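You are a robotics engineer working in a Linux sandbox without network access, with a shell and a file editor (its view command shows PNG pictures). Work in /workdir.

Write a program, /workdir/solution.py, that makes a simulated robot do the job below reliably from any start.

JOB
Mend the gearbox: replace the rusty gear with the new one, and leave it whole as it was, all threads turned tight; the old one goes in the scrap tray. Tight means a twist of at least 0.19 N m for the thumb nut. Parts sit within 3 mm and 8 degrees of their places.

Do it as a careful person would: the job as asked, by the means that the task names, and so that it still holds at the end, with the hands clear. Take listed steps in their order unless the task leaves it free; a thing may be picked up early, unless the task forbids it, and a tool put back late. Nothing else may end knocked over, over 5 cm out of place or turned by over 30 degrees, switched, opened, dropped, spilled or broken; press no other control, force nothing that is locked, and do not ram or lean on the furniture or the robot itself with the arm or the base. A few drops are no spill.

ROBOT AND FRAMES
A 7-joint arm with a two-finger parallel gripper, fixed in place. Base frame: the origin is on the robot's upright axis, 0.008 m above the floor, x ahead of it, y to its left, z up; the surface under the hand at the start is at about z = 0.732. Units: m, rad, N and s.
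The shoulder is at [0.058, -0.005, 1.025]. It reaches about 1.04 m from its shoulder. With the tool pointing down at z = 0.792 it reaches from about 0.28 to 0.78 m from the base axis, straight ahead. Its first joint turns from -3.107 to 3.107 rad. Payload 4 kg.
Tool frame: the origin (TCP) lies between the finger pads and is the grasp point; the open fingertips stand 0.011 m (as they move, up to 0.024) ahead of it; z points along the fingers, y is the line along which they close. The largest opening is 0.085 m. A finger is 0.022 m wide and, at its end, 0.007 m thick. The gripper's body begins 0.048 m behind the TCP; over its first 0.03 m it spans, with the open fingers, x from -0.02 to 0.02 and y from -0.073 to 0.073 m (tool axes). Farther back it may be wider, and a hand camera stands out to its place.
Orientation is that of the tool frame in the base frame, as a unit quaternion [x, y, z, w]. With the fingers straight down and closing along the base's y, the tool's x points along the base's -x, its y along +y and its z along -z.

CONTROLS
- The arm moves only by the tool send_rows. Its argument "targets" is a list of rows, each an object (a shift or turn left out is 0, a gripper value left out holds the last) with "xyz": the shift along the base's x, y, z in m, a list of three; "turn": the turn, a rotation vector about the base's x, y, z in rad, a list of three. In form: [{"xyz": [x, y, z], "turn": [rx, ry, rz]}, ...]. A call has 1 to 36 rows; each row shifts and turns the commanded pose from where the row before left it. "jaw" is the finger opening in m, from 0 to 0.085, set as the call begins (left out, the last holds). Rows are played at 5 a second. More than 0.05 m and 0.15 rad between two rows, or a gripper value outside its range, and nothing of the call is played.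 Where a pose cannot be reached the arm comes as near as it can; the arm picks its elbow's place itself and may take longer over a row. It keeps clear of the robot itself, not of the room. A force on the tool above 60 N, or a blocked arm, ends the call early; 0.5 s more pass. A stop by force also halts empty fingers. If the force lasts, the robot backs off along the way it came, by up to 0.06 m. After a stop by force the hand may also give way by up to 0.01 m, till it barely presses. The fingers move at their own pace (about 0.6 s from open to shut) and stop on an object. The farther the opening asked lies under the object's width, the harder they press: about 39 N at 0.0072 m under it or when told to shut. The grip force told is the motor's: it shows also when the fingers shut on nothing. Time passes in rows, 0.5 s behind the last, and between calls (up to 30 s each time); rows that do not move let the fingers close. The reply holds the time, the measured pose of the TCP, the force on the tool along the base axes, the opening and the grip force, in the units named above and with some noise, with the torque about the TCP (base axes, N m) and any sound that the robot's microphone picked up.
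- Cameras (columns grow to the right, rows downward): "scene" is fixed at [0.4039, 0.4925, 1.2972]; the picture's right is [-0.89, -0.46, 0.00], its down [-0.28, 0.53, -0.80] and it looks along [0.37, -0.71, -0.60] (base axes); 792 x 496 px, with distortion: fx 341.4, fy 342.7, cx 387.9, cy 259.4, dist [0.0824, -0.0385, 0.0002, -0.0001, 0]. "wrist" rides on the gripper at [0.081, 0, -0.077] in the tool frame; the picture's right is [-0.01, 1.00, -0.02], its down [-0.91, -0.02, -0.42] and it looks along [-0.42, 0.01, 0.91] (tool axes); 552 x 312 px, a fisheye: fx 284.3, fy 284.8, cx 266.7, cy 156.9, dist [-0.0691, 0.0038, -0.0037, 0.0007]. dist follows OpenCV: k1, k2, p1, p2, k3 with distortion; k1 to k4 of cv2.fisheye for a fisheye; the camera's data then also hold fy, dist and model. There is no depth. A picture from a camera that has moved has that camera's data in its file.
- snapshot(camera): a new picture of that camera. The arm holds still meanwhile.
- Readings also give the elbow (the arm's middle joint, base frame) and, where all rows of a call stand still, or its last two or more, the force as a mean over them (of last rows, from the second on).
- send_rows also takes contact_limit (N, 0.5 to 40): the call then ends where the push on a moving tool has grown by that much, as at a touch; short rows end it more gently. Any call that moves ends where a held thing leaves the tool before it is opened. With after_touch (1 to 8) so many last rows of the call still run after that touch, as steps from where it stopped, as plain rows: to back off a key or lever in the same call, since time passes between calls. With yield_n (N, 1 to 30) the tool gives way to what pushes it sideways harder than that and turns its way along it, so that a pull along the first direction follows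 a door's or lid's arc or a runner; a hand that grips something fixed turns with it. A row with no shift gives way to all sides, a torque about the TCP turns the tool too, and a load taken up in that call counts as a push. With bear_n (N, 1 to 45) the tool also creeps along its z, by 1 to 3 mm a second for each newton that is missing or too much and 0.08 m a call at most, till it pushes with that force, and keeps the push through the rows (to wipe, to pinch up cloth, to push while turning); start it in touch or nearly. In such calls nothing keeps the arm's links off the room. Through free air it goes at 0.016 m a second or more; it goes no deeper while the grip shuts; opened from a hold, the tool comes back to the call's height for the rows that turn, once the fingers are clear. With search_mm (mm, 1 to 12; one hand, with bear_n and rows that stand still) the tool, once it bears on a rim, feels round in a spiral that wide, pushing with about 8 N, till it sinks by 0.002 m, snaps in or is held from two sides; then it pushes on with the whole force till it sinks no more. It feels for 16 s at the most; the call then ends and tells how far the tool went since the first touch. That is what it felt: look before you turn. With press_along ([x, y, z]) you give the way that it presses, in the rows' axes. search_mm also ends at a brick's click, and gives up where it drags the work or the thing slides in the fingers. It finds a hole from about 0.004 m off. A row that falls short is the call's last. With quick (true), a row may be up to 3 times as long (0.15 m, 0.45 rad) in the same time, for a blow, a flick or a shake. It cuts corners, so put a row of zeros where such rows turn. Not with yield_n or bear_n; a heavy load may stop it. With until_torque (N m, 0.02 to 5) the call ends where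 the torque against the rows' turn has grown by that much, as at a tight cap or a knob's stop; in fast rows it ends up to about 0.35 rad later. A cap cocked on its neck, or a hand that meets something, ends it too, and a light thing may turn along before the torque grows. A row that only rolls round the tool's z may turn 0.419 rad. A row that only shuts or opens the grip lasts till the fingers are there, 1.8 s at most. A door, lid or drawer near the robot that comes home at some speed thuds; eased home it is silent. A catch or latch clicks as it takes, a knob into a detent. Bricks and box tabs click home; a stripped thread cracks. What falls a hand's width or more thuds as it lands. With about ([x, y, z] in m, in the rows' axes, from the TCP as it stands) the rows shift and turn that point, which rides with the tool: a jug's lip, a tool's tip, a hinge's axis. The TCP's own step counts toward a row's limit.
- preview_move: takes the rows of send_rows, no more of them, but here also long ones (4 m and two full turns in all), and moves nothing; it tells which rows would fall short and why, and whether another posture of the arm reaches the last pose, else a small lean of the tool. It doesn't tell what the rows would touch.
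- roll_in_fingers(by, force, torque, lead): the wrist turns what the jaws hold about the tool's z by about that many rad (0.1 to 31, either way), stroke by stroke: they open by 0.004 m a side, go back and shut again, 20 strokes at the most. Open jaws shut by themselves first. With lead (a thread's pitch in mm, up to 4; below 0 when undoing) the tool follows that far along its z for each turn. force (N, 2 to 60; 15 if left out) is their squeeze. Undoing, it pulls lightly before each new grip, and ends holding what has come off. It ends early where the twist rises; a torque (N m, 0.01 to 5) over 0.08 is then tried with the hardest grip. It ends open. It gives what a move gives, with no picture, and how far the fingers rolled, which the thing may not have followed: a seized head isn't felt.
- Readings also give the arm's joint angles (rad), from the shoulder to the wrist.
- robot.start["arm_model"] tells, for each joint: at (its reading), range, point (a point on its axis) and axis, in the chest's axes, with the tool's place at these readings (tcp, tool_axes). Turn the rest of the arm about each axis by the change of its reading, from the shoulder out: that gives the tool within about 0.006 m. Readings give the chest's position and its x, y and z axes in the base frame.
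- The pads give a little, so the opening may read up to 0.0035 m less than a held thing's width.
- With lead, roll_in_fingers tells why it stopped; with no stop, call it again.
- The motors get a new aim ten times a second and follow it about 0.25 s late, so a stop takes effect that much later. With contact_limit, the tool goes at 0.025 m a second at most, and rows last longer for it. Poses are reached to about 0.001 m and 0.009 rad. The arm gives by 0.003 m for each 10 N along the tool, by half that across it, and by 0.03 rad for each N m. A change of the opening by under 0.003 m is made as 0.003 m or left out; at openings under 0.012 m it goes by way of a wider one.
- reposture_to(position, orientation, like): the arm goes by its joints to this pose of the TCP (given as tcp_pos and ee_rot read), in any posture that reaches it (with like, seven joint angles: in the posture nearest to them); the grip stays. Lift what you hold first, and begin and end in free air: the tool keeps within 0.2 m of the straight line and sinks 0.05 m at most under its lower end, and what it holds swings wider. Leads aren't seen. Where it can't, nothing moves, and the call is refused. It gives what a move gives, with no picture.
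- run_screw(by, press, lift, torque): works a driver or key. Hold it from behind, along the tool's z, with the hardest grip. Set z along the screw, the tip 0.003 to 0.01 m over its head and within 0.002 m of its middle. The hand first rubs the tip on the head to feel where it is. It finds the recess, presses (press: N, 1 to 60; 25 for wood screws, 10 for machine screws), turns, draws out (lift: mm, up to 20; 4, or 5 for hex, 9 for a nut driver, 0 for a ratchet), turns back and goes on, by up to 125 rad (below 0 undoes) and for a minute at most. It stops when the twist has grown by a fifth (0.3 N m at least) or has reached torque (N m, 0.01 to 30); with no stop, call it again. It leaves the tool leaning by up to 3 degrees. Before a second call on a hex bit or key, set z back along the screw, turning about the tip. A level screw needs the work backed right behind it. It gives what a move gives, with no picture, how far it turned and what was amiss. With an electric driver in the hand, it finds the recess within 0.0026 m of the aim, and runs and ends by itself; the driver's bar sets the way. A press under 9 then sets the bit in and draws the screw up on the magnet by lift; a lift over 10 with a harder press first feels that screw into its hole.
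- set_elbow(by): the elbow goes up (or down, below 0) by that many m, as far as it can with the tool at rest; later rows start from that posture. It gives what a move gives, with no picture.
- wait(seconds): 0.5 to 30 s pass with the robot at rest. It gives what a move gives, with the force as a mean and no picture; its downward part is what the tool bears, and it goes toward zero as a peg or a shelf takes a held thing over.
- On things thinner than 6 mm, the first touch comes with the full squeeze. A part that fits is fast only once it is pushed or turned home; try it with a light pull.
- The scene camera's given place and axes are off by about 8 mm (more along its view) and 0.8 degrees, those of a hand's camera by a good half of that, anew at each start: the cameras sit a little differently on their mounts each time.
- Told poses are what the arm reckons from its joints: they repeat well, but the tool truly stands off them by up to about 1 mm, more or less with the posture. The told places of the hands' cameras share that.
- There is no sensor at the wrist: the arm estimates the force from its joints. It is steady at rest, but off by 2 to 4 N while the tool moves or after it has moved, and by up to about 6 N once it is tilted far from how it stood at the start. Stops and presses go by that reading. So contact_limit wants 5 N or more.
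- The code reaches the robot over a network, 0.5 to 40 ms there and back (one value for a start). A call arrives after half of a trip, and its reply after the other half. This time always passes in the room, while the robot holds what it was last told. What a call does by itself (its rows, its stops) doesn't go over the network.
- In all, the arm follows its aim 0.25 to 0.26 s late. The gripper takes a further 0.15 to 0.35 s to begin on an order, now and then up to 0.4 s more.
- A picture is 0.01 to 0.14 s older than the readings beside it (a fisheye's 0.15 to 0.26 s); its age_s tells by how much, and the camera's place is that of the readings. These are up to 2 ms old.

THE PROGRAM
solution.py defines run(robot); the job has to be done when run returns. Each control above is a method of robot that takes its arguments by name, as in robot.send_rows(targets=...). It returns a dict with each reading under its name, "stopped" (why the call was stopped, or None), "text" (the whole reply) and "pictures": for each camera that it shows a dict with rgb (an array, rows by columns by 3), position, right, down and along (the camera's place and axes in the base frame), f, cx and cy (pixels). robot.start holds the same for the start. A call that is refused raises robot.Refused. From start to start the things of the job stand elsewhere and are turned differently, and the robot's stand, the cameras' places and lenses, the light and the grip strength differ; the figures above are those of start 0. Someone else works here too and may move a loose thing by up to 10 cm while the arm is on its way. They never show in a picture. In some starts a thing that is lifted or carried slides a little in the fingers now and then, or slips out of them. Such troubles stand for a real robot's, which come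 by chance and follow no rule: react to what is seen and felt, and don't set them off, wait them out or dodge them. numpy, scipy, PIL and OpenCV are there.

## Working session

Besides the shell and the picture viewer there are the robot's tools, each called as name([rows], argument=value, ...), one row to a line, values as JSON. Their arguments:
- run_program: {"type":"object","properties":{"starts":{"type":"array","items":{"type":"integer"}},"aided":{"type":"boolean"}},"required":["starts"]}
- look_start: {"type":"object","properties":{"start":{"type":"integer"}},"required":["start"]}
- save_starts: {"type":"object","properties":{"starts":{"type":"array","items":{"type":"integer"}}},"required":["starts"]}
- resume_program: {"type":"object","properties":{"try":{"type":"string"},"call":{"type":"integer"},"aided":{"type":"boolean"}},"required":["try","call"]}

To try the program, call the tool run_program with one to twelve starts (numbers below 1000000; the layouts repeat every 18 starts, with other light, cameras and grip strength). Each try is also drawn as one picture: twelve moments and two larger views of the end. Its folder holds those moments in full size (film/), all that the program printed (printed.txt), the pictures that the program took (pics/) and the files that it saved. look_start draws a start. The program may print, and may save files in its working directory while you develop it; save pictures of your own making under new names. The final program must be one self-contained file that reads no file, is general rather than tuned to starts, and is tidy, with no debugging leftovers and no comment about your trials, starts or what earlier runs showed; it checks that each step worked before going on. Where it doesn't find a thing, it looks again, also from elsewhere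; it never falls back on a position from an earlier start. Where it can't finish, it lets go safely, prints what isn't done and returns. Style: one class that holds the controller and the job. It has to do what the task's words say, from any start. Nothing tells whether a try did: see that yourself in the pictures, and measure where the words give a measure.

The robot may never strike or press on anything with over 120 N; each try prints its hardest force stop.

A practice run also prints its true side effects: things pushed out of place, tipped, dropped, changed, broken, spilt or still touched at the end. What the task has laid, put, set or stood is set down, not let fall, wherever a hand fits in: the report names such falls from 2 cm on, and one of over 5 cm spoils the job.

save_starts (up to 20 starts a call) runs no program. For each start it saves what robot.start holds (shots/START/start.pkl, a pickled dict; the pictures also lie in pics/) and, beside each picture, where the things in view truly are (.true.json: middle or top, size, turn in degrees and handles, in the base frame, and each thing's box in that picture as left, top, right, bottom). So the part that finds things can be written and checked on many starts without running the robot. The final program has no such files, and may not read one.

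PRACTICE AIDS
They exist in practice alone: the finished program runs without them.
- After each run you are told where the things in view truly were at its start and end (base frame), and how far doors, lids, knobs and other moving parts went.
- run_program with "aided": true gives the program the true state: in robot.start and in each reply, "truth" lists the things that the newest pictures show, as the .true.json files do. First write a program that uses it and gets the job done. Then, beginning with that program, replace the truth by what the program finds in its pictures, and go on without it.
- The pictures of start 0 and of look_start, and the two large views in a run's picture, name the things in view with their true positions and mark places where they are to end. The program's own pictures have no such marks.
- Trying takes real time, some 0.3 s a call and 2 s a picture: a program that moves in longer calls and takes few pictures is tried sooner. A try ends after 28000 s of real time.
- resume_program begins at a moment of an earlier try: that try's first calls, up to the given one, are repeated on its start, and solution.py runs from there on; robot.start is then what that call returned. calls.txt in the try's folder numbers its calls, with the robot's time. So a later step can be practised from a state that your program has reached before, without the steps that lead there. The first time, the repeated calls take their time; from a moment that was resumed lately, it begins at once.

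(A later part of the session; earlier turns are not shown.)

```bash
cd /workdir; sed -n 1,450p src/job.py
```

```text
# ---------------------------------------------------------------------------------------------------- the arm

SHOULDER = np.array([0.06, 0.0, 1.025])
WRIST = 0.31            # from the TCP back to the wrist joint
FULL_STRETCH = 0.731    # from the shoulder to the wrist joint, at most
EASY_STRETCH = 0.712
LEAN_BACK = 1.05        # how far the hand may lean with its camera going up
LEAN_OVER = 0.42        # and with its camera going down
HAND_TO_TOOL = np.diag([-1.0, 1.0, -1.0])


def stretch(hand):
    return np.linalg.norm(hand[..., :3, 3] + WRIST * hand[..., :3, 2] - SHOULDER, axis=-1)


def bearing(point):
    return math.atan2(point[1] - SHOULDER[1], point[0] - SHOULDER[0])


def roll_of(hand):
    """About where the arm's last joint stands for a pose of the hand."""
    return wrap(yaw_of(hand) - math.pi - bearing(hand[:3, 3]))


def hand_at(point, roll=0.0, lean=0.0):
    return frame(point, bearing(point) + math.pi + roll, lean)


def leaned_out(hand, pivot, limit=EASY_STRETCH):
    """The pose, with the fingers pointing away from the robot as far as the arm's length asks for."""
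    axis = np.array([math.sin(bearing(pivot)), -math.cos(bearing(pivot)), 0])
    for lean in np.arange(0, 0.8, 0.02):
        pose = turned(hand, pivot, lean * axis)
        if stretch(pose) <= limit:
            break
    return pose


def drawn_in(hand, limit=FULL_STRETCH):
    """The pose, shifted towards the robot as far as the arm's length asks for."""
    wrist = hand[:3, 3] + WRIST * hand[:3, 2] - SHOULDER
    spare = math.sqrt(max(limit ** 2 - wrist[2] ** 2, 0)) / math.hypot(*wrist[:2])
    return frame([*(wrist[:2] * min(spare - 1, 0)), 0]) @ hand


def way(start, goal, step=0.04, ease=True):
    """Poses from start to goal, one for each row, that keep the last joint off its ends."""
    yaw = roll_of(goal) + bearing(goal[:3, 3]) - roll_of(start) - bearing(start[:3, 3])
    leans = [Rotation.from_matrix((frame(yaw=-yaw_of(p)) @ p)[:3, :3]) for p in (start, goal)]
    lean, shift = (leans[1] * leans[0].inv()).as_rotvec(), goal[:3, 3] - start[:3, 3]
    rows = max(np.linalg.norm(shift) / step, (abs(yaw) + np.linalg.norm(lean)) / 0.14)
    if rows < 1e-4:
        return []
    paces = np.ones(math.ceil(rows))
    if ease:
        paces = np.r_[0.3, 0.7, np.ones(max(0, math.ceil(rows - 2))), 0.7, 0.3]
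    poses = []
    for share in np.cumsum(paces) / paces.sum():
        pose = frame(start[:3, 3] + share * shift, yaw_of(start) + share * yaw)
        pose[:3, :3] = pose[:3, :3] @ (Rotation.from_rotvec(share * lean) * leans[0]).as_matrix()
        poses.append(pose)
    return poses


def spin(start, angle):
    """Poses that only roll the hand, anticlockwise from above."""
    rows = math.ceil(abs(angle) / 0.39)
    return [start @ frame(yaw=angle * (k + 1) / rows) for k in range(rows)]


def underside(grip):
    """Points on the fingers, the gripper's body and the camera, in the hand's frame, as it closes for a pinch."""
    shut, wide, tip = grip.width / 2 / MM + 2, grip.opening / 2 / MM, -fingertip(grip.width) / MM
    rows = [(np.linspace(-11, 11, 5), shut, tip), (np.linspace(-11, 11, 5), wide + 3, tip + 1),
            (np.linspace(-12, 12, 5), wide + 8, tip + 1), ((-12, 0, 12), wide + 12, tip + 20),
            ((-19, 0, 19), wide + 32, tip + 45), ((-38, 38), 60, 65), ((-100, -70, 40), 20, 58), ((-50, 50), 30, 130)]
    return np.array([(x, side * y, z) for xs, y, z in rows for x in xs for side in (-1, 1)]) * MM


def slant_of(axis):
    """How far the hand has to lean back to bring upright a part whose axis is given in the hand's frame."""
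    return wrap(np.arctan2(-axis[..., 0], axis[..., 2]) - 1) + 1


def plan_grip(part, pose, ground, yaw):
    """The best pinch and pose of the hand on a loose part: clear of the ground, in reach, upright and at the yaw."""
    angles = np.array(list(itertools.product(np.radians(range(-180, 180, 6)), np.arange(-7, 13) * 0.06,
                                             np.arange(-2, 3) * 0.15)))
    turns = np.tile(np.eye(4), (len(angles), 1, 1))
    turns[:, :3, :3] = Rotation.from_euler('ZYX', angles + [yaw, 0, 0]).as_matrix()
    twist, lean, sideways = angles.T
    roll, slant = wrap(yaw + twist - math.pi - bearing(pose[:3, 3])), slant_of(pose[:3, 2] @ turns[:, :3, :3])
    awkward = 0.05 * abs(twist) + np.maximum(lean, -1.5 * lean) + 2 * abs(sideways) + 20 * np.maximum(abs(roll) - 2.8, 0)
    to_right = 0.5 * abs(slant) + 2.5 * abs(slant - slant.clip(-LEAN_OVER, LEAN_BACK))
    options = []
    for grip in part.pinches:
        along = abs(turns[:, :3, 1] @ pose[:3, :3] @ (UP if grip.across is None else grip.across)).clip(0, 1)
        askew = np.arcsin(along) if grip.across is None else np.arccos(along)
        price = (awkward + 3 * askew + (0.2 if grip.across is UP else to_right) + (grip is not part.pinches[0]))
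        for aside, back in itertools.product((0, -3, 3, -6, 6), (0, 1, 2, 3.5, 5, 7)) if askew.min() < 0.6 else ():
            hands = frame(placed(pose, grip.at)) @ turns[askew < 0.6] @ frame((aside * MM, 0, grip.back + back * MM))
            points = placed_each(hands, underside(grip))
            sunk = ground(points) + 0.5 * MM - points[..., 2]
            if grip.across is None:
                local = placed(np.linalg.inv(pose), points)
                sunk = np.maximum(sunk, part.summit(local) - local[..., 2])
            bite = (fingertip(grip.width) - grip.back) / MM - back
            cost = (price[askew < 0.6] + 0.01 * abs(aside) + 0.03 * back + 0.1 * max(2 - bite, 0) ** 2
                    + 0.5 * sunk.max(1).clip(0) / MM + 0.3 * (stretch(hands) - EASY_STRETCH).clip(0) / MM)
            options.append((cost.min(), grip, hands[cost.argmin()]))
    return min(options, key=lambda option: option[0], default=(0, None, None))[1:]


# ---------------------------------------------------------------------------------------------------- the job

NUTS = ('first nut', 'second nut')
THINGS = {NUTS[0]: NUT, NUTS[1]: NUT, 'cover': COVER, 'rod': ROD, 'old gear': RUSTY_GEAR, 'new gear': GEAR,
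          'bush': BUSH, 'washer': WASHER, 'tray': TRAY}
# Where the parts sit in the case, and how far above that they are clear of their pins.
SEATS = {name: frame(np.array(at) * MM) for name, at in {
    NUTS[0]: (*STUDS[0], 45.8), NUTS[1]: (*STUDS[1], 45.8), 'cover': (0, 0, 42.5), 'rod': (-14, 0, 27),
    'old gear': (-20, 0, 19), 'new gear': (-20, 0, 19), 'bush': (-20, 0, 19), 'washer': (-20, 0, 16)}.items()}
ENTRY = {NUTS[0]: 0.019, NUTS[1]: 0.019, 'cover': 0.023, 'rod': 0.017, 'new gear': 0.026, 'bush': 0.025,
         'washer': 0.028}
ROUND = (*NUTS, 'bush', 'washer')
NOMINAL_TABLE = 0.735
CLEARANCE = 0.072       # above the table, over everything on the case
PITCH = 1 * MM
THREAD = 6.5 * MM       # how far a nut runs on its thread
STROKE = 4.6            # rad that one grip turns a nut
TIGHTEN = 0.35          # N m


class GearboxMender:
    def __init__(self, robot):
        self.robot = robot
        self.reading = robot.start
        self.aim = self.hand
        self.mount = np.eye(4)
        self.case = None
        self.table = NOMINAL_TABLE
        self.at = {}                # where each loose thing was last seen
        self.astray = set()         # loose parts that may lie any way up
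        self.colours = {}           # samples of each part's colour
        self.fitted = set(SEATS) - {'new gear'}
        self.held, self.in_hand, self.grip = None, None, NUT.pinches[0]
        self.grid, self.bare = None, None

    # ------------------------------------------------------------------------------------------ moving

    @property
    def hand(self):
        pose = frame(self.reading['tcp_pos'])
        pose[:3, :3] = Rotation.from_quat(self.reading['ee_rot']).as_matrix() @ HAND_TO_TOOL
        return pose

    @property
    def width(self):
        return self.reading['grip_width']

    def note(self, reading):
        """Keeps a reply, and notices when the held part is gone."""
        self.reading = reading
        if self.held and (self.width < 0.006 or 'left the tool' in (reading['stopped'] or '')):
            name, self.held = self.held, None
            self.at[name] = frame([*(self.hand @ self.in_hand)[:2, 3], self.table], yaw_of(self.hand @ self.in_hand))
            self.astray.add(name)
            self.aim = self.hand
            raise InterruptedError(f'the {name} slipped out of the fingers')

    def play(self, poses, **options):
        """Sends the hand through the poses. Returns why it stopped early, or None."""
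        for first in range(0, len(poses), 36):
            rows = []
            for pose in poses[first:first + 36]:
                turn = Rotation.from_matrix(pose[:3, :3] @ self.aim[:3, :3].T).as_rotvec()
                rows.append({'xyz': (pose[:3, 3] - self.aim[:3, 3]).round(7).tolist(), 'turn': turn.round(7).tolist()})
                self.aim = pose
            self.note(self.robot.send_rows(targets=rows, **options))
            stopped = self.reading['stopped'] or ('out of reach' if 'out of reach' in self.reading['text'] else None)
            if stopped and "row's line" in stopped:
                self.aim = raised(self.aim, self.hand[2, 3] - self.aim[2, 3])
            elif stopped and 'hold nothing' not in stopped or 'bear_n' in options:
                self.aim = self.hand
            if stopped:
                return stopped
        return None

    def move(self, *goals, step=0.04, **options):
        """Through free air, by way of the goals. Returns whether the hand arrived."""
        poses = [self.aim]
        for goal in goals:
            poses += way(poses[-1], goal, step)
        stopped = self.play(poses[1:] + poses[-1:], **options) or ''
        drift, miss = offset(self.aim, self.hand), offset(poses[-1], self.hand)
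        far_off = np.linalg.norm(drift[:3]) > 1.5 * MM or np.linalg.norm(drift[3:]) > 0.02
        self.aim = self.aim @ nudge(drift * (1 if far_off else 0.2))
        if 'passed its limit' in stopped or 'blocked' in stopped:
            raise InterruptedError('the arm met something')
        return np.linalg.norm(miss[:3]) < 0.01 and np.linalg.norm(miss[3:]) < 0.1

    def lift(self, height, step=0.004, pull=9):
        """Draws what the fingers hold straight up, and puts it back if it holds fast. Returns whether it came."""
        start = self.aim
        rows = way(start, drawn_in(raised(start, height)), step)
        if self.play(rows + rows[-1:], contact_limit=pull) or self.hand[2, 3] < self.aim[2, 3] - 3.5 * MM:
            self.play(way(self.aim, start, step, False) + [start])
            return False
        return True

    def roll_to(self, goal, **options):
        """Lets the fingers move, then shifts the hand to the goal's place and rolls it round to the goal."""
        angle = roll_of(goal) - roll_of(self.aim)
        there = goal @ frame(yaw=-angle)
        self.play([self.aim] + way(self.aim, there, ease=False) + spin(there, angle), **options)

    def hangs(self, hand):
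        """How far the held part reaches below the TCP with the hand at a pose."""
        return hand[2, 3] - placed(hand @ self.in_hand, THINGS[self.held].hull)[:, 2].min()

    def travel(self, goal, **options):
        """Up, over everything on the table, and down to the goal; from a fresh posture if the arm is contorted."""
        joints = self.reading['joint angles']
        for contorted in (abs(joints[2]) > 1.4 or joints[5] < 0 and tilt_of(goal) < 0.5, True):
            if contorted:
                self.unfold()
            safe = self.table + CLEARANCE + (max(self.hangs(self.aim), self.hangs(goal)) if self.held else 0.03)
            over = [drawn_in(raised(p, safe - p[2, 3])) for p in (self.aim, goal) if p[2, 3] < safe - MM]
            if self.move(*over, goal, step=0.03 if self.held else 0.045, **options) or contorted:
                return

    def lower(self, goal, beyond=0.0):
        """Straight down to the goal and a little beyond, ending at a touch. Returns the height left to go."""
        slow = raised(goal, min(0.008, max(0.0, self.aim[2, 3] - goal[2, 3])))
        self.play(way(self.aim, slow, 0.004, False) + way(slow, raised(goal, -beyond), 0.0015, False) or [goal],
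                  contact_limit=6)
        return self.hand[2, 3] - goal[2, 3]

    def straighten_elbow(self):
        if abs(self.reading['joint angles'][2]) > 0.5:
            self.note(self.robot.set_elbow(by=0.2))
            self.aim = self.hand

    def unfold(self):
        """Into the posture from which the hand can roll freely both ways."""
        pose = hand_at(SHOULDER + [0.5, 0, 0.035])
        if self.aim[2, 3] < pose[2, 3] - 0.05:
            self.move(drawn_in(raised(self.aim, 0.06)), drawn_in(raised(self.aim, pose[2, 3] - self.aim[2, 3]), 0.62))
        quaternion = Rotation.from_matrix(pose[:3, :3] @ HAND_TO_TOOL).as_quat()
        self.note(self.robot.reposture_to(position=pose[:3, 3].tolist(), orientation=quaternion.tolist(),
                                          like=[0, 0.7, 0, 1.6, 0, 0.8, 0]))
        self.aim = self.hand

    # ------------------------------------------------------------------------------------------ seeing

    def look(self):
        return make_view(self.robot.snapshot(camera='wrist')['pictures']['wrist'], self.hand, self.width)

    def look_at(self, point, height, roll=0.0):
        pose = raised(hand_at(point, roll), height)
        if stretch(pose) > EASY_STRETCH:
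            pose = leaned_out(raised(hand_at(point), height), point)
        self.travel(drawn_in(pose), **({} if self.held else {'jaw': 0.085}))
        return self.look()

    def bodies(self, but=None):
        """The things that can hide others, with their poses."""
        poses = {**self.at, **{name: self.case @ SEATS[name] for name in self.fitted}}
        if self.held:
            poses[self.held] = self.hand @ self.in_hand
        return [(THINGS[name], pose) for name, pose in poses.items() if name != but] + \
            ([] if but == 'case' else [(OPEN_CASE, self.case)])

    def fit_case(self, views, guess, known_to):
        shut = 'cover' in self.fitted
        others = [body for body in self.bodies('case') if not (shut and body[0] is COVER)]
        return fit(SHUT_CASE if shut else OPEN_CASE, views, self.mount, guess, known_to, others)

    def case_in(self, view):
        """The case's pose as this picture has it, which shares the arm's small errors at this posture."""
        found = self.fit_case([view], self.case, spread(1.5, 0.7, 0.03, 0.4))
        if found.quality < 0.4 or apart(found.pose, self.case) > 3 * MM:
            raise InterruptedError('the gearbox is not where it was')
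        return found.pose if found.quality > 0.5 else self.case

    def follow_case(self):
        """Finds the case again, as it may have been shifted."""
        views = [self.look_at(self.case[:3, 3], 0.19, roll) for roll in (-1.0, 1.0)]
        part, turns = SHUT_CASE if 'cover' in self.fitted else OPEN_CASE, yaw_of(self.case) + np.arange(-0.8, 0.8, 0.05)
        guesses = [self.case, *sweep(part, views, self.mount, self.case[:3, 3], 0.15, 0.0025, turns, count=2)]
        best = best_of(self.fit_case(views, guess, spread(4, 0.01, 0.01, 4)) for guess in guesses)
        if best.quality > 0.6:
            self.case = best.pose

    def survey(self, bearings, distance):
        self.unfold()
        views, leans = [], [0.05, 0.65]
        for angle in bearings:
            for lean in leans:
                point = SHOULDER + [distance * math.cos(angle), distance * math.sin(angle), 0.035]
                self.move(hand_at(point, lean=lean), step=0.045, jaw=0.085)
                views.append(self.look())
            leans.reverse()
        return views

    def find_case(self, views):
        """Finds the case, and on it the camera's mount and the table's height."""
        for guess in sweep(SHUT_CASE, views, self.mount, np.array([0.55, 0.1, NOMINAL_TABLE]), 0.5, 0.004, count=2):
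            over = drawn_in(raised(guess, 0.19), EASY_STRETCH)[:3, 3]
            close = []
            for roll in (-0.7, -2.2, 0.8, 2.3):
                self.move(hand_at(over, roll), step=0.045)
                close.append(self.look())
            found = calibrate(close, guess)
            if found.quality < 0.6:
                continue
            flat = placed(found.pose, np.array([46 * MM, -6 * MM, SHUT_CASE.face + fingertip(0)]))
            above = frame(flat, yaw_of(found.pose) + self.side(found.pose))
            self.move(drawn_in(raised(above, 0.06)), raised(above, 0.025), jaw=0.008)
            error = self.feel_down(above, 0.02)
            self.move(raised(above, error + 0.03))
            unmoved = fit(SHUT_CASE, [self.look()], found.mount, found.pose, spread(1.5, 1.5, 0.03, 0.4)).quality > 0.5
            if abs(error) > 0.018 or not unmoved:
                continue
            mount = np.linalg.inv(close[0].eye) @ raised(close[0].eye @ found.mount, error)
            found = fit(SHUT_CASE, close, mount, raised(found.pose, error), spread(5, 0.01, 0.01, 2),
                        mount_spread=MOUNT_SPREAD)
            self.case, self.mount, self.table = found.pose, found.mount, found.pose[2, 3]
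            return True
        return False

    def feel_down(self, goal, beyond):
        """Slowly down till the hand touches something. Returns how far above the goal that was."""
        self.play(way(self.aim, raised(goal, -beyond), 0.002, False), contact_limit=6)
        return self.hand[2, 3] - goal[2, 3]

    def find_everything(self):
        views = []
        for bearings, distance in (((-0.3, 0.2, 0.7), 0.5), ((1.0, 0.45, -0.05, -0.6), 0.42), ((-0.5, 0.0, 0.5), 0.5)):
            latest = self.survey(bearings, distance)
            views = latest if self.case is None else views + latest
            if self.case is None and not self.find_case(views):
                continue
            self.grid, self.bare = bare_table(views, self.mount, self.case[:3, 3], 0.45, 0.005)
            for name, foot, cell in (('tray', 0, 0.004), ('new gear', 0.006, 0.0025)):
                centre = self.case[:3, 3] + foot * UP
                for guess in [] if name in self.at else sweep(THINGS[name], views, self.mount, centre, 0.5, cell, count=3):
                    if stretch(hand_at(guess[:3, 3], lean=0.6)) < FULL_STRETCH and apart(guess, self.case) > 0.08:
                        self.at[name] = guess
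                        if self.sight(name, self.look_at(guess[:3, 3], 0.15), 0.65):
                            break
                        del self.at[name]
            if 'tray' in self.at and 'new gear' in self.at:
                return
        raise RuntimeError('the gearbox, the new gear or the scrap tray is not to be seen')

    def ground(self, name):
        return relief(self.bodies(name), np.array([*self.at[name][:2, 3], self.table]))

    def sight(self, name, view, enough=0.75):
        """Looks for a loose thing in a picture, first where it was last seen. Notes its pose if it is there."""
        part, last, others = THINGS[name], self.at[name], self.bodies(name)

        def near(guesses):
            fits = (resting(part, [view], self.mount, guess, others, 4 if part is GEAR else 0.7) for guess in guesses)
            return best_of(f for f in fits if has_room(part, f.pose, others, self.table - 2 * MM))

        best = near([last])
        if best.quality < 0.8:
            cell = 0.002 if part in (TRAY, COVER) else 0.001
            best = best_of([best, near(sweep(part, [view], self.mount, last[:3, 3], 0.13, cell, count=4))])
        if best.quality > enough:
            self.at[name] = best.pose
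        return best.quality > enough

    def hunt(self, name, view):
        """Looks from all sides for a part that may lie any way up, and on anything. Returns the best fit."""
        part, last, others = THINGS[name], self.at[name], self.bodies(name)
        over = drawn_in(frame([*last[:2, 3], self.table + 0.16]), EASY_STRETCH)[:3, 3]
        views = [view]
        for roll in (-2.0, 2.0):
            self.travel(hand_at(over, roll))
            views.append(self.look())
        for view in views:
            view.like = likeness(view, self.colours.get(name, self.colours[NUTS[0]]))
            for twin in (placed(pose, body.hull) for body, pose in others if body is part):
                cv2.fillConvexPoly(view.like, cv2.convexHull(project(view, self.mount, twin).astype(np.int32)), 0)

        def judge(guess, tilt):
            found = fit(part, views, self.mount, guess, spread(2, 2, tilt, 5), others, least=0.3)
            colour = coloured(part, views, self.mount, found.pose[None])[0] / (0.4 if part is GEAR else 0.65)
            found.quality *= min(1, colour) * has_room(part, found.pose, others, self.table)
            return found

        guesses = [last, self.case @ SEATS[name], *tumbled(part, views, self.mount, last, self.ground(name))]
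        best, middle = best_of(judge(guess, 3) for guess in guesses), part.pinches[0].at
        about = frame(placed(best.pose, middle), math.atan2(best.pose[1, 0], best.pose[0, 0]))
        level = best_of(judge(about @ nudge([0, 0, 0, flip, 0, 0]) @ frame(-middle), 0.05) for flip in (0, math.pi))
        if level.quality > best.quality - 0.04:
            best = level
        if part in (ROD, BUSH, WASHER) and best.pose[2, 2] < 0:
            best.pose = best.pose @ nudge([0, 0, part.hull[:, 2].max(), math.pi, 0, 0])
        return Record(pose=best.pose, quality=best.quality, views=views)

    def locate(self, name, roll=0.0):
        """Looks for a loose thing from above, and further round if it has gone. Returns pictures of it."""
        last, best = self.at[name], Record(quality=0)
        for x, y in ((0, 0), (-0.14, 0), (-0.02, 0.17), (-0.02, -0.17), (-0.15, -0.25), (-0.15, 0.25)):
            self.at[name] = frame((x, y, 0)) @ last
            view = self.look_at(self.at[name][:3, 3], 0.15, 0.0 if x or y or name in self.astray else roll)
            if name not in self.astray and self.sight(name, view, 0.65 if name == 'tray' else 0.75):
                return [view]
            if name != 'tray':
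                best = best_of([best, self.hunt(name, view)])
            if best.quality > 0.4 and apart(best.pose, best.views[-1].hand) > 0.05:
                self.at[name] = best.pose
                best = self.hunt(name, self.look_at(best.pose[:3, 3], 0.15))
            if best.quality > 0.65:
                break
        self.at[name] = best.pose if best.quality > 0.5 else last
        if best.quality <= 0.5:
            raise RuntimeError(f'the {name} is not to be seen')
        self.astray.discard(name)
        return best.views

    def see_held(self, view):
        """Measures how the held part lies between the fingers."""
        part, expected, others = THINGS[self.held], view.hand @ self.in_hand, self.bodies(self.held)
        best = fit(part, [view], self.mount, expected, spread(1.5, 0.3, 0.3, 3), others)
        middle = placed(expected, self.grip.at)
        slides = [frame(view.hand[:3, :3] @ [x, 0, z]) @ turned(expected, middle, lean * view.hand[:3, 1])
                  for x in np.arange(-8, 9, 1.0) * MM for z in np.arange(-8, 4, 1.5) * MM
                  for lean in np.radians(np.arange(-40, 41, 4))]
        likeliest = slides[agreement(part, [view], self.mount, np.array(slides), 1.2).argmax()]
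        guesses = [likeliest] + [turned(expected, middle, math.pi * view.hand[:3, 1])] * (part is NUT)
        slid = best_of(fit(part, [view], self.mount, guess, spread(2, 2, 3, 3), others) for guess in guesses)
        if slid.quality > best.quality + 0.12:
            best = slid
        if best.quality > 0.4:
            self.in_hand = np.linalg.inv(view.hand) @ best.pose
        return best.quality > 0.4

    # ------------------------------------------------------------------------------------------ handling

    @staticmethod
    def side(pose):
        """Which way round the hand goes on a part that has to be gripped across its y."""
        return 0.0 if abs(roll_of(frame(pose[:3, 3], yaw_of(pose)))) < 2.7 else math.pi
```

```bash
cd /workdir; sed -n 451,900p src/job.py
```

```text
    def grip_on(self, name):
        """A pinch and the hand's pose for it: as the part's seat needs them if that can be done, else as it can."""
        part, pose = THINGS[name], self.case @ SEATS[name] if name in self.fitted else self.at[name]
        yaw = yaw_of(hand_at(pose[:3, 3])) if name in ROUND else yaw_of(pose) + self.side(self.case)
        if name in self.fitted:
            return part.pinches[0], frame(placed(pose, part.pinches[0].tcp), yaw - (STROKE / 2 if name in NUTS else 0))
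        return plan_grip(part, pose, self.ground(name), yaw)

    def reach_for(self, name, views):
        """Brings the open fingers round a part. Returns its pose, or None if that failed."""
        part, (grip, hand) = THINGS[name], self.grip_on(name)
        if grip is None:
            return None
        self.grip = grip
        self.travel(drawn_in(raised(hand, 0.028)), jaw=grip.opening)
        self.straighten_elbow()
        view, others = self.look(), self.bodies(name)
        if name in self.fitted:
            pose = self.case @ SEATS[name]
            found = fit(part, [view], self.mount, self.case_in(view) @ SEATS[name],
                        spread(0.3, 3 if part is NUT else 0.1, 0.05, 0.3), others)
        else:
            pose = self.at[name]
            found = resting(part, views + [view], self.mount, pose, others, 3 if part is GEAR else 0.7)
            found = fit(part, [view], self.mount, found.pose, spread(1.5, 0.1, 0.1, 3), others)
        if found.quality < 0.45:
            return None
        shown = placed(found.pose, part.core[visible(part, view, self.mount, found.pose, others)])
        self.colours.setdefault(name, sample(view.rgb, project(view, self.mount, shown)[None]))
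        hand = found.pose @ np.linalg.inv(pose) @ hand
        self.move(drawn_in(raised(hand, 0.02)))
        if self.lower(hand, 3 * MM if part in (GEAR, WASHER) else 0.0) > 3.5 * MM:
            self.move(drawn_in(raised(hand, 0.028)))
            return None
        return found.pose

    def take(self, name, pose):
        """Notes that the shut fingers hold a part that lay at the pose; they have centred and aligned it."""
        in_hand = np.linalg.inv(self.hand) @ pose
        middle = placed(in_hand, self.grip.at)
        axis = in_hand[:3, :3] @ (UP if self.grip.across is None else self.grip.across)
        aligned = axis * ([1, 0, 1] if self.grip.across is None else [0, 1, 0])
        turn = np.cross(axis, aligned / np.linalg.norm(aligned))
        self.held, self.in_hand = name, frame((0, -middle[1], 0)) @ turned(in_hand, middle, turn)
        self.fitted.discard(name)
        self.at.pop(name, None)

    def pick(self, name):
        """Grips a part and lifts it clear. Returns whether it is held."""
        views, seat = [], self.case @ SEATS[name]
        if self.held == name:
            return True
        if name not in self.fitted:
            views = self.locate(name, 0.0 if name in (*ROUND, *self.astray) else roll_of(self.grip_on(name)[1]))
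            if name in NUTS and apart(self.at[name], seat) < 2.5 * MM:
                self.fitted.add(name)
        pose = self.reach_for(name, views)
        if pose is not None:
            self.play([self.aim], jaw=0.0)
            if abs(self.width - self.grip.width) > 3.5 * MM:
                self.let_go()
            elif name in NUTS and name in self.fitted:
                self.unscrew(name, pose[2, 3] - seat[2, 3])
            else:
                self.take(name, pose)
                if name == 'old gear' and apart(pose, seat) < 3 * MM and pose[2, 3] < seat[2, 3] + 0.01:
                    self.draw_off_shaft(raised(self.aim, seat[2, 3] - pose[2, 3]))
                elif not self.lift(0.028):
                    self.at[name] = pose
                    self.let_go()
        if not self.held and name not in self.fitted:
            self.astray.add(name)
        return self.held == name

    def bush_clings(self):
        """Whether the bush's brass shows in the held gear's bore, on the side where a sunken bush is hidden."""
        view, ring = self.look(), disc(0, 0, 1, 0, 0).rim
        far_side = ring[ring @ self.in_hand[0, :2] > 0.5 * MM]

        def colours(points):
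            top = np.c_[points, np.full(len(points), RUSTY_GEAR.points[:, 2].max())]
            return sample(view.lab, project(view, self.mount, placed(view.hand @ self.in_hand, top))[None])[0]

        self.see_held(view)
        bore = colours(np.vstack([radius * far_side for radius in np.arange(2.5, 8, 0.5)]))
        hub = np.median(colours(4 * ring + [15 * MM, 0]), axis=0)
        lighter, _, yellower = (bore - hub).T
        return ((lighter > 15) | (lighter > -8) & (yellower > 6)).mean() > 0.08

    def draw_off_shaft(self, seated):
        """Lifts the rusty gear so that the washer and the bush stay behind; seated is the hand's pose on it at home.

        The washer clings to the gear for a while and carries the bush, so both get time to sink back. The bush can
        also wedge in the end of the bore, from which rocking frees it while the shaft still guides it.
        """
        if not self.lift(seated[2, 3] + 0.011 - self.aim[2, 3]):
            raise RuntimeError('the rusty gear holds fast')
        for _ in range(40):
            if not self.bush_clings():
                break
            self.note(self.robot.wait(seconds=4))
        else:
            raise RuntimeError('the bush sticks in the rusty gear')
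        free, clear = raised(seated, 0.024), raised(seated, 0.05)
        mouth = placed(free @ self.in_hand, 2 * MM * UP)
        self.move(free, step=0.004)
        for swing in (0.06, 0.08, 0.1):
            self.play([turned(free, mouth, swing * (1 - k / 18) * math.sin(k * math.pi / 3) * axis)
                       for axis in np.eye(3)[:2] for k in range(1, 19)])
            self.move(drawn_in(clear), step=0.008)
            self.move(drawn_in(clear @ frame((0.02, 0, 0.012))))
            if self.is_seated('bush', self.look()):
                return
            self.move(drawn_in(clear))
            if self.lower(free) > 2 * MM:
                break
        self.move(drawn_in(clear), step=0.008)

    def let_go(self):
        self.held = None
        self.play([self.aim], jaw=max(self.grip.opening, min(self.width + 0.005, 0.085)))
        self.move(drawn_in(raised(self.aim, 0.03)), step=0.015)

    def free_spot(self, room, inward):
        """The bare place nearest the case that has so much room, in reach with the wrist so far inward of it."""
        free = self.bare.astype(np.uint8)
        cell = self.grid[0, 1, 0] - self.grid[0, 0, 0]
        for body, pose in self.bodies(self.held):
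            cells = (placed(pose, body.points) - self.grid[0, 0])[:, :2] / cell
            cv2.fillConvexPoly(free, cv2.convexHull(cells.round().astype(np.int32)), 0)
        lack = np.maximum(room - cv2.distanceTransform(free, cv2.DIST_L2, 5) * cell, 0)
        out = np.linalg.norm((self.grid - SHOULDER)[..., :2], axis=-1)
        nearest = 0.33 + 0.7 * max(inward, 0)
        farthest = np.clip(np.linalg.norm((self.case[:3, 3] - SHOULDER)[:2]), nearest + 0.08, 0.64 + min(inward, 0))
        cost = np.linalg.norm(self.grid - self.case[:3, 3], axis=-1) + 20 * lack + 5 * abs(out - out.clip(nearest, farthest))
        return self.grid[np.unravel_index(cost.argmin(), cost.shape)]

    def righting_lean(self):
        """The lean of the hand that brings the held part as nearly upright as may be."""
        return float(np.clip(slant_of(self.in_hand[:3, 2]), -LEAN_OVER, LEAN_BACK)) if self.grip.across is not UP else 0.0

    def hand_for(self, spot, roll):
        """The hand's pose that sets the held part on a spot; one held by its faces is leant so that it lies down."""
        hand = hand_at(spot, roll, self.righting_lean()) @ nudge([0, 0, 0, 0.45 * round(self.in_hand[1, 2]), 0, 0])
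        fingers = hand[2, 3] - placed(hand, underside(self.grip))[:, 2].min()
        return frame([*(spot - (hand @ self.in_hand)[:3, 3])[:2], max(self.hangs(hand), fingers)]) @ hand

    def park(self):
        """Sets the held part down on the table, turned so that it can be gripped again."""
        name, part = self.held, THINGS[self.held]
        for _ in range(5):
            lean, roll = self.righting_lean(), roll_of(self.hand)
            if lean > 0.5:
                spot = self.free_spot(max(part.room, 0.09), WRIST * math.sin(lean) * math.cos(0.7))
                roll = math.copysign(0.7, bearing(spot) - bearing(self.case[:3, 3]))
            else:
                regrip = 0.0 if name in ROUND else wrap(roll + yaw_of(self.in_hand) + self.side(self.case))
                roll = np.clip(roll + np.clip(regrip, -2.4, 2.4) - regrip, -2.8, 2.8)
                spot = self.free_spot(part.room, WRIST * math.sin(lean) * math.cos(roll))
            self.travel(raised(self.hand_for(spot, roll), 0.022))
            self.see_held(self.look())
            goal = self.hand_for(spot, roll)
            self.move(raised(goal, 0.014))
            if self.lower(goal, 0.006) < 0.008 and self.reading['stopped']:
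                self.at[name] = self.hand @ self.in_hand
                if tilt_of(self.at[name]) > 0.35:
                    self.astray.add(name)
                else:
                    self.at[name] = frame(spot, yaw_of(self.at[name]))
                self.let_go()
                return
            self.bare &= np.linalg.norm(self.grid - spot, axis=-1) > 0.03
        raise RuntimeError(f'there is no free place for the {name}')

    def scrap(self):
        """Sets the held gear down in the tray."""
        roll = roll_of(self.hand)

        def in_tray():
            spot = self.at['tray'][:3, 3] + 4 * MM * UP
            inward = np.array([-math.cos(bearing(spot)), -math.sin(bearing(spot)), 0])
            hand = self.hand_for(spot, roll)
            shift = np.clip(stretch(hand) - EASY_STRETCH, 0, 0.01) * inward
            return leaned_out(frame(shift) @ hand, spot + shift + 0.027 * inward)

        for _ in range(4):
            self.travel(drawn_in(raised(in_tray(), 0.055)))
            view, last = self.look(), self.at['tray']
            self.see_held(view)
            if not self.sight('tray', view, 0.65):
                self.locate('tray')
            if apart(last, self.at['tray']) < 0.01:
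                self.move(raised(in_tray(), 0.035))
                if self.lower(in_tray(), 0.005) < 0.01:
                    self.at['old gear'] = self.hand @ self.in_hand
                    self.let_go()
                    return
        raise RuntimeError('the old gear could not be set into the tray')

    def held_square(self):
        """Whether the held part lies in the fingers as the case needs it."""
        yaw = -yaw_of(self.in_hand) if self.held in ROUND else self.side(self.case)
        off = offset(np.linalg.inv(frame(THINGS[self.held].pinches[0].tcp, yaw)), self.in_hand)
        return np.linalg.norm(off[:3]) < 3 * MM and np.linalg.norm(off[3:5]) < 0.045 and abs(off[5]) < 0.15

    def over_seat(self, case):
        """The upright hand's pose that brings the held part to its seat."""
        seat, in_hand = case @ SEATS[self.held], frame(self.in_hand[:3, 3], yaw_of(self.in_hand))
        yaw = yaw_of(hand_at(seat[:3, 3]) @ in_hand) if self.held in ROUND else yaw_of(seat)
        return frame(seat[:3, 3], yaw) @ np.linalg.inv(in_hand)

    def insert(self):
        """Lowers the held part over its pins. Returns whether it went home; it is still held."""
        name, entry = self.held, ENTRY[self.held]
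        short = THREAD if name in NUTS else 0.0
        high = max(entry, CLEARANCE - SEATS[name][2, 3] - 0.004)
        self.travel(drawn_in(raised(self.over_seat(self.case), high)))
        self.straighten_elbow()
        for attempt in range(5):
            view = self.look()
            if not self.see_held(view) or not self.held_square():
                return False
            goal = self.over_seat(self.case_in(view))
            self.move(raised(goal, entry), step=0.008)
            if attempt == 0 and high > entry + 0.005:
                continue
            goal = raised(goal, short)
            gap = self.lower(goal, 0.002)
            if gap > 2 * MM and not (name == 'new gear' and gap < 0.012):
                self.play([self.aim] * 3, bear_n=8, search_mm=3)
                gap = self.lower(raised(self.aim, goal[2, 3] - self.aim[2, 3]), 0.002)
            if name == 'new gear' and 2 * MM < gap < 0.012:
                bore = (self.hand @ self.in_hand)[:3, 3]
                self.play([turned(self.aim, bore, 0.1 * math.sin(k * math.pi / 8) * UP) for k in range(20)], bear_n=4)
                gap = self.lower(raised(self.aim, goal[2, 3] - self.aim[2, 3]), 0.002)
            if gap < 2 * MM:
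                return True
            self.move(raised(self.aim, goal[2, 3] - short + entry - self.aim[2, 3]), step=0.005)
        return False

    def lose(self, name):
        """Notes that a part is not on its seat, but somewhere about."""
        self.fitted.discard(name)
        self.astray.add(name)
        self.at[name] = self.case @ SEATS[name]

    def is_seated(self, name, view):
        seat = self.case_in(view) @ SEATS[name]
        found = fit(THINGS[name], [view], self.mount, seat, spread(0.7, 2, 1, 4), self.bodies(name))
        off = offset(seat, found.pose)
        return found.quality > 0.45 and max(math.hypot(*off[:2]), off[2]) < 2.5 * MM and abs(off[5]) < math.radians(6)

    # ------------------------------------------------------------------------------------------ nuts

    def unscrew(self, name, height):
        """Turns the gripped nut, which stands so far up its thread, off it stroke by stroke. Ends holding it."""
        foot = self.aim[:3, 3] - height * UP
        for _ in range(16):
            height = min(height + PITCH * STROKE / (2 * math.pi), THREAD + MM)
            self.roll_to(hand_at(foot + height * UP, STROKE / 2), jaw=0.0)
            if abs(self.width - self.grip.width) > 2.5 * MM:
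                self.let_go()
                self.lose(name)
                return
            if height > THREAD:
                self.take(name, self.hand @ frame(-self.grip.tcp))
                if self.lift(0.016, step=0.002, pull=6):
                    return
                self.held = None
                self.fitted.add(name)
            self.roll_to(hand_at(foot + height * UP, -STROKE / 2), jaw=self.grip.opening)
        raise RuntimeError(f'the {name} does not come off')

    def nut_height(self, name, expected):
        """How far a nut on its stud is above its seat, and its pose."""
        view = self.look()
        seat = self.case_in(view) @ SEATS[name]
        found = fit(NUT, [view], self.mount, raised(seat, expected), spread(0.15, 3, 0.05, 1), self.bodies(name))
        return found.pose[2, 3] - seat[2, 3], found.pose

    def screw_down(self, name):
        """Runs the held nut down its stud and tightens it. Returns whether it is tight on the cover."""
        self.roll_to(hand_at(self.aim[:3, 3] - 1.5 * MM * UP, -STROKE / 2))
        height = THREAD
        for _ in range(14):
            self.roll_to(hand_at(self.aim[:3, 3] + MM * UP, STROKE / 2), jaw=self.grip.opening)
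            self.play([self.aim])
            height, pose = self.nut_height(name, height)
            start = hand_at(placed(pose, self.grip.tcp), STROKE / 2)
            self.move(start)
            if height < 1.5 * MM:
                break
            self.roll_to(hand_at(start[:3, 3] - 1.5 * MM * UP, -STROKE / 2), jaw=0.0)
        else:
            raise RuntimeError(f'the {name} does not run down its thread')
        self.move(hand_at(start[:3, 3]))
        for _ in range(3):
            self.note(self.robot.roll_in_fingers(by=16, lead=PITCH / MM, torque=TIGHTEN))
            self.aim = self.hand
            if self.reading['stopped']:
                break
        stop = self.reading['stopped'] or ''
        slipped_at = re.search(r'about ([\d.]+) N m', stop)
        tight = 'torque asked for' in stop or bool(slipped_at) and float(slipped_at[1]) > 0.25
        self.let_go()
        return tight and self.nut_height(name, 0)[0] < 1.5 * MM

    # ------------------------------------------------------------------------------------------ the steps

    def persist(self, step):
        """Repeats a step until it says that it is done; a part that slips out is fetched again."""
        for attempt in range(10):
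            try:
                if attempt and self.case is not None:
                    self.move(drawn_in(raised(self.aim, 0.03)), step=0.015)
                    self.follow_case()
                if step():
                    return
            except InterruptedError as trouble:
                print(trouble)
        raise RuntimeError('a step failed too often')

    def take_off(self, name):
        if not self.pick(name):
            return False
        self.park()
        return name not in self.astray and self.sight(name, self.look(), 0.5)

    def discard_old_gear(self):
        if self.pick('old gear'):
            self.scrap()
        if 'old gear' in self.fitted:
            return False
        return abs(offset(self.at['tray'], self.at['old gear'])[:3]).max() < 0.03

    def check_shaft(self):
        """Sees that the washer and the bush have stayed on the shaft; what has not is put on again later."""
        missing, shaft = self.fitted & {'washer', 'bush'}, (self.case @ SEATS['bush'])[:3, 3]
        for roll in (0.0, -1.5, 1.5):
            if missing:
                self.travel(drawn_in(raised(hand_at(shaft, roll), 0.085)), jaw=0.085)
                view = self.look()
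                missing = {name for name in missing if not self.is_seated(name, view)}
        for name in missing:
            self.lose(name)
        return 'washer' in self.fitted or 'bush' not in self.fitted or self.take_off('bush')

    def put_on(self, name):
        if name in self.fitted:
            return True
        if not self.pick(name):
            if name in self.fitted:
                self.lose(name)
            return False
        if not (self.held_square() and self.insert()):
            self.park()
            return False
        self.held, done = None, False
        self.fitted.add(name)
        try:
            if name in NUTS:
                done = self.screw_down(name)
            else:
                self.let_go()
                done = self.is_seated(name, self.look())
        finally:
            if not done:
                self.lose(name)
        return done

    def steps(self):
        yield 'find the gearbox, the new gear and the tray', lambda: self.find_everything() or True
        for name in (*NUTS, 'cover', 'rod'):
            yield f'take the {name} off', lambda name=name: self.take_off(name)
        yield 'put the rusty gear in the scrap tray', self.discard_old_gear
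        yield 'check the washer and the bush', self.check_shaft
        for name in ('washer', 'bush', 'new gear', 'rod', 'cover', *NUTS):
            yield f'have the {name} on', lambda name=name: self.put_on(name)

    def stand_clear(self):
        try:
            if self.held:
                self.park()
        except (InterruptedError, RuntimeError) as trouble:
            print(trouble)
        self.held = None
        self.play([self.aim], jaw=min(self.width + 0.006, 0.085))
        self.travel(drawn_in(frame([*self.aim[:2, 3], self.table + 0.22], yaw_of(self.aim)), 0.62))

    def mend(self):
        to_do = list(self.steps())
        try:
            while to_do:
                self.persist(to_do[0][1])
                to_do.pop(0)
            print('The gearbox is mended.')
        except (RuntimeError, self.robot.Refused) as trouble:
            print(f'stopped: {trouble}. Not done:', '; '.join(words for words, _ in to_do))
        self.stand_clear()


def run(robot):
    GearboxMender(robot).mend()
```

```bash
cd /workdir; cat dev/build.sh dev/tail.py dev/m5.py dev/lg.sh; ls runs | tail -15; for s in 29 30 33 39 40; do echo == $s; cat runs/031_start$s/printed.txt | tail -8; ls runs/031_start$s; done
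```

```text
#!/bin/bash
# usage: build.sh final | build.sh dev [main-snippet-file]
cd /workdir
cat src/vision.py src/job.py > solution.py
if [ "$1" != final ]; then
  echo "
TRACE = 'find_case sight locate see_held reach_for pick park scrap insert is_seated unscrew nut_height screw_down take_off put_on held_square hunt bush_clings draw_off_shaft check_shaft grip_on discard_old_gear follow_case lift unfold'.split()
def MAIN(m): m.mend()" >> solution.py
  [ -n "$2" ] && cat "$2" >> solution.py
  cat dev/tail.py >> solution.py
fi
python3 -m py_compile solution.py && python3 -m pyflakes solution.py 2>/dev/null | head


# ======================= development harness =======================
import pickle, time, traceback, functools
LOG = []; RECS = []; G = Record(calls=0, t=0, truth={}, m=None, depth=0)
def dbg(*a):
    LOG.append(f'[{G.calls} {G.t:.0f}] ' + ' '.join(str(x) for x in a))
def r1(a, n=1): return np.round(a, n).tolist()
def six(o): return r1(np.r_[o[:3] * 1e3, np.degrees(o[3:])])
class Proxy:
    def __init__(self, robot): self._r = robot; self.start = robot.start; self.Refused = robot.Refused
    def __getattr__(self, name):
        f = getattr(self._r, name)
        def call(**kw):
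            r = f(**kw); G.calls += 1; G.t = r.get('t', G.t)
            if r.get('truth'):
                G.truth = [t for t in r['truth'] if 'centre' in t and 'foot_top_z' in t]
            if name == 'snapshot':
                m = G.m
                RECS.append(dict(tag=G.stack[-1] if G.stack else '', call=G.calls, pic=r['pictures']['wrist'], truth=r.get('truth'), held=m.held, in_hand=m.in_hand, fitted=set(m.fitted), at=dict(m.at), case=m.case, mount=m.mount,
                                 **{k: m.reading.get(k) for k in ('t', 'tcp_pos', 'ee_rot', 'grip_width', 'joint angles')}))
                dbg('  snap', len(RECS) - 1)
            else:
                o = {k: v for k, v in kw.items() if k not in ('targets', 'position', 'orientation', 'like')}
                extra = [l for l in r['text'].split('\n') if not l.startswith(('t:', 'tcp', 'ee_', 'contact_f', 'wrist_t', 'grip_w', 'grasp', 'joint', 'elbow', 'chest', 'mean f'))]
                dbg('  ', name[:4], len(kw.get('targets', ())), o, 'p', r1(np.array(r['tcp_pos']) * 1e3), 'aimerr', r1((np.array(r['tcp_pos']) - G.m.aim[:3, 3]) * 1e3), 'f', r['contact_force'], 'tz', r['wrist_torque'][2], 'w', r['grip_width'], 'j3,7', r['joint angles'][2], r['joint angles'][6], ' '.join(extra)[:330].replace("the force on the tool changed by as much as was asked; the commanded pose now lies on the row's line, as far along as the tool got", 'TOUCH'))
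            return r
        return call
G.stack = []
_fit = fit
NAMES = {id(v): k for k, v in dict(OPEN=OPEN_CASE, SHUT=SHUT_CASE, COVER=COVER, NUT=NUT, ROD=ROD, GEAR=GEAR, TRAY=TRAY, RUSTY=RUSTY_GEAR, WASHER=WASHER, BUSH=BUSH).items()}
def fit(part, views, mount, anchor, *a, **k):
    f = _fit(part, views, mount, anchor, *a, **k)
    if G.stack[-1:] not in (['find_case'], ['hunt']): dbg('     fit', NAMES.get(id(part)), len(views), 'q', round(f.quality, 2), 'd', six(offset(anchor, f.pose)), 'at', r1(f.pose[:3, 3] * 1e3))
    return f
def TRUE(name):
    key = {'old gear': 'rusty', 'new gear': 'new'}.get(name, name.split()[-1])
    return [(t['centre'], t['tilt']) for t in G.truth if key in t['name'] or key == 'new' and t['name'] == 'gear']
def traced(name):
    f = getattr(GearboxMender, name)
    @functools.wraps(f)
    def g(self, *a, **k):
        dbg(' ' * len(G.stack) + '>' + name, [x for x in a if isinstance(x, str)], self.held or ''); G.stack.append(name)
        try: out = f(self, *a, **k)
        except Exception as e:
            dbg('!' + name, repr(e)); raise
        finally: G.stack.pop()
        if name == 'see_held': dbg('   in hand', six(offset(frame(-THINGS[self.held].pinches[0].tcp), self.in_hand)))
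        if name == 'find_case' and out: dbg('   case', r1(self.case[:3, 3] * 1e3), round(math.degrees(yaw_of(self.case)), 1), 'mount', six(offset(np.eye(4), self.mount)), [(t['centre'], t['foot_top_z'], t['yaw']) for t in G.truth if t['name'] == 'gear case'])
        if name == 'hunt': dbg('   HUNT', a[0], round(out.quality, 2), r1(placed(out.pose, THINGS[a[0]].hull.mean(0)) * 1e3), 'tilt', round(math.degrees(tilt_of(out.pose))), TRUE(a[0]))
        if name == 'bush_clings': dbg('   ', TRUE('bush'))
        if name == 'grip_on' and out[0] is not None and a[0] not in self.fitted: dbg('   PLAN', a[0], round(out[0].opening * 1e3), 'roll', round(roll_of(out[1]), 2), 'tilt', round(tilt_of(out[1]), 2), 'pinch', r1(placed(np.linalg.inv(out[1]) @ self.at[a[0]], out[0].at) * 1e3))
        if name == 'nut_height': dbg('   height', round(out[0] * 1e3, 2))
        if isinstance(out, (bool, np.bool_)): dbg('   <' + name, out)
        if name in ('park', 'scrap', 'is_seated', 'screw_down'): flush()
        return out
    setattr(GearboxMender, name, g)
for _n in TRACE:
    if hasattr(GearboxMender, _n): traced(_n)
def flush():
    open('log.txt', 'w').write('\n'.join(LOG) + '\n')
def run(robot):
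    t0 = time.time()
    G.m = GearboxMender(Proxy(robot))
    try: MAIN(G.m)
    except Exception: print(traceback.format_exc()[-900:]); dbg(traceback.format_exc())
    flush(); pickle.dump(RECS, open('recs.pkl', 'wb')); print('sim', G.t, 'real', round(time.time() - t0), 'calls', G.calls)
P_DROP, P_SHAFT = 0.25, 0.0
def MAIN(m):
    rng = np.random.default_rng(int(np.asarray(m.robot.start['pictures']['wrist']['rgb']).sum())); seen = set(); travel = m.travel; shed = m.draw_off_shaft
    def drop(key, poses):
        dbg('DROP', key); m.play(poses or [m.aim], jaw=m.width + 0.012); m.play([m.aim], jaw=0.0); m.play([m.aim])
    def trav(goal, **o):
        key = (m.held, G.stack[0] if G.stack else '')
        if m.held and key not in seen:
            seen.add(key)
            if rng.random() < P_DROP:
                safe = m.table + CLEARANCE + m.hangs(m.aim)
                a, b = (drawn_in(raised(p, max(0, safe - p[2, 3]))) for p in (m.aim, goal))
                poses = way(m.aim, a, 0.03) + way(a, b, 0.03); k = int(rng.integers(3, len(poses)))
                m.play(poses[:k]); drop(key, poses[k:k + 3])
        travel(goal, **o)
    def sh(hand):
        if 'shed' not in seen:
            seen.add('shed')
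            if rng.random() < P_SHAFT: m.move(raised(hand, 0.011), step=0.004); drop('shaft', [m.aim, m.aim, raised(m.aim, 0.008), raised(m.aim, 0.008)])
        shed(hand)
    m.travel, m.draw_off_shaft = trav, sh
    m.mend()
#!/bin/bash
# lg.sh run from-call to-call : compact log
awk -v a=$2 -v b=$3 '{c=substr($1,2)+0} c>=a&&c<=b' /workdir/runs/$1/log.txt | grep -v "snap\|>hunt\|>locate\|>grip_on\|see_held\|>sight\|>held_sq" | sed 's/j3,7 [-0-9.]* [-0-9.]*//; s/tz [-0-9.]* //; s/000000000[0-9]*//; s/stopped: //; s/, /,/g; s/^\[\([0-9]*\) [0-9]*\]/\1/; s/  */ /g; s/contact_limit/cl/; s/aimerr/e/; s/ {}//' | awk '/ fit /{f=$0; next} {if(f!=""){print f; f=""} print}' | cut -c1-${4:-135}
028_start18
029_start18
030_start24
031_start29
031_start30
031_start31
031_start32
031_start33
031_start34
031_start35
031_start36
031_start37
031_start38
031_start39
031_start40
== 29
the first nut slipped out of the fingers
stopped: a step failed too often. Not done: take the first nut off; take the second nut off; take the cover off; take the rod off; put the rusty gear in the scrap tray; check the washer and the bush; have the washer on; have the bush on; have the new gear on; have the rod on; have the cover on; have the first nut on; have the second nut on
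sim 508.6 real 774 calls 174
calls.txt
film
film.png
log.txt
pics
printed.txt
recs.pkl
solution.py
== 30
the second nut slipped out of the fingers
the cover slipped out of the fingers
the old gear slipped out of the fingers
stopped: a step failed too often. Not done: put the rusty gear in the scrap tray; check the washer and the bush; have the washer on; have the bush on; have the new gear on; have the rod on; have the cover on; have the first nut on; have the second nut on
sim 1021.6 real 1500 calls 362
calls.txt
film
film.png
log.txt
pics
printed.txt
recs.pkl
solution.py
== 33
the first nut slipped out of the fingers
the second nut slipped out of the fingers
stopped: a step failed too often. Not done: take the second nut off; take the cover off; take the rod off; put the rusty gear in the scrap tray; check the washer and the bush; have the washer on; have the bush on; have the new gear on; have the rod on; have the cover on; have the first nut on; have the second nut on
sim 692.7 real 1119 calls 233
calls.txt
film
film.png
log.txt
pics
printed.txt
recs.pkl
solution.py
== 39
stopped: the bush sticks in the rusty gear. Not done: put the rusty gear in the scrap tray; check the washer and the bush; have the washer on; have the bush on; have the new gear on; have the rod on; have the cover on; have the first nut on; have the second nut on
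sim 584.5 real 1319 calls 212
calls.txt
film
film.png
log.txt
pics
printed.txt
recs.pkl
solution.py
== 40
the second nut slipped out of the fingers
the cover slipped out of the fingers
calls.txt
film
film.png
log.txt
pics
printed.txt
solution.py
```

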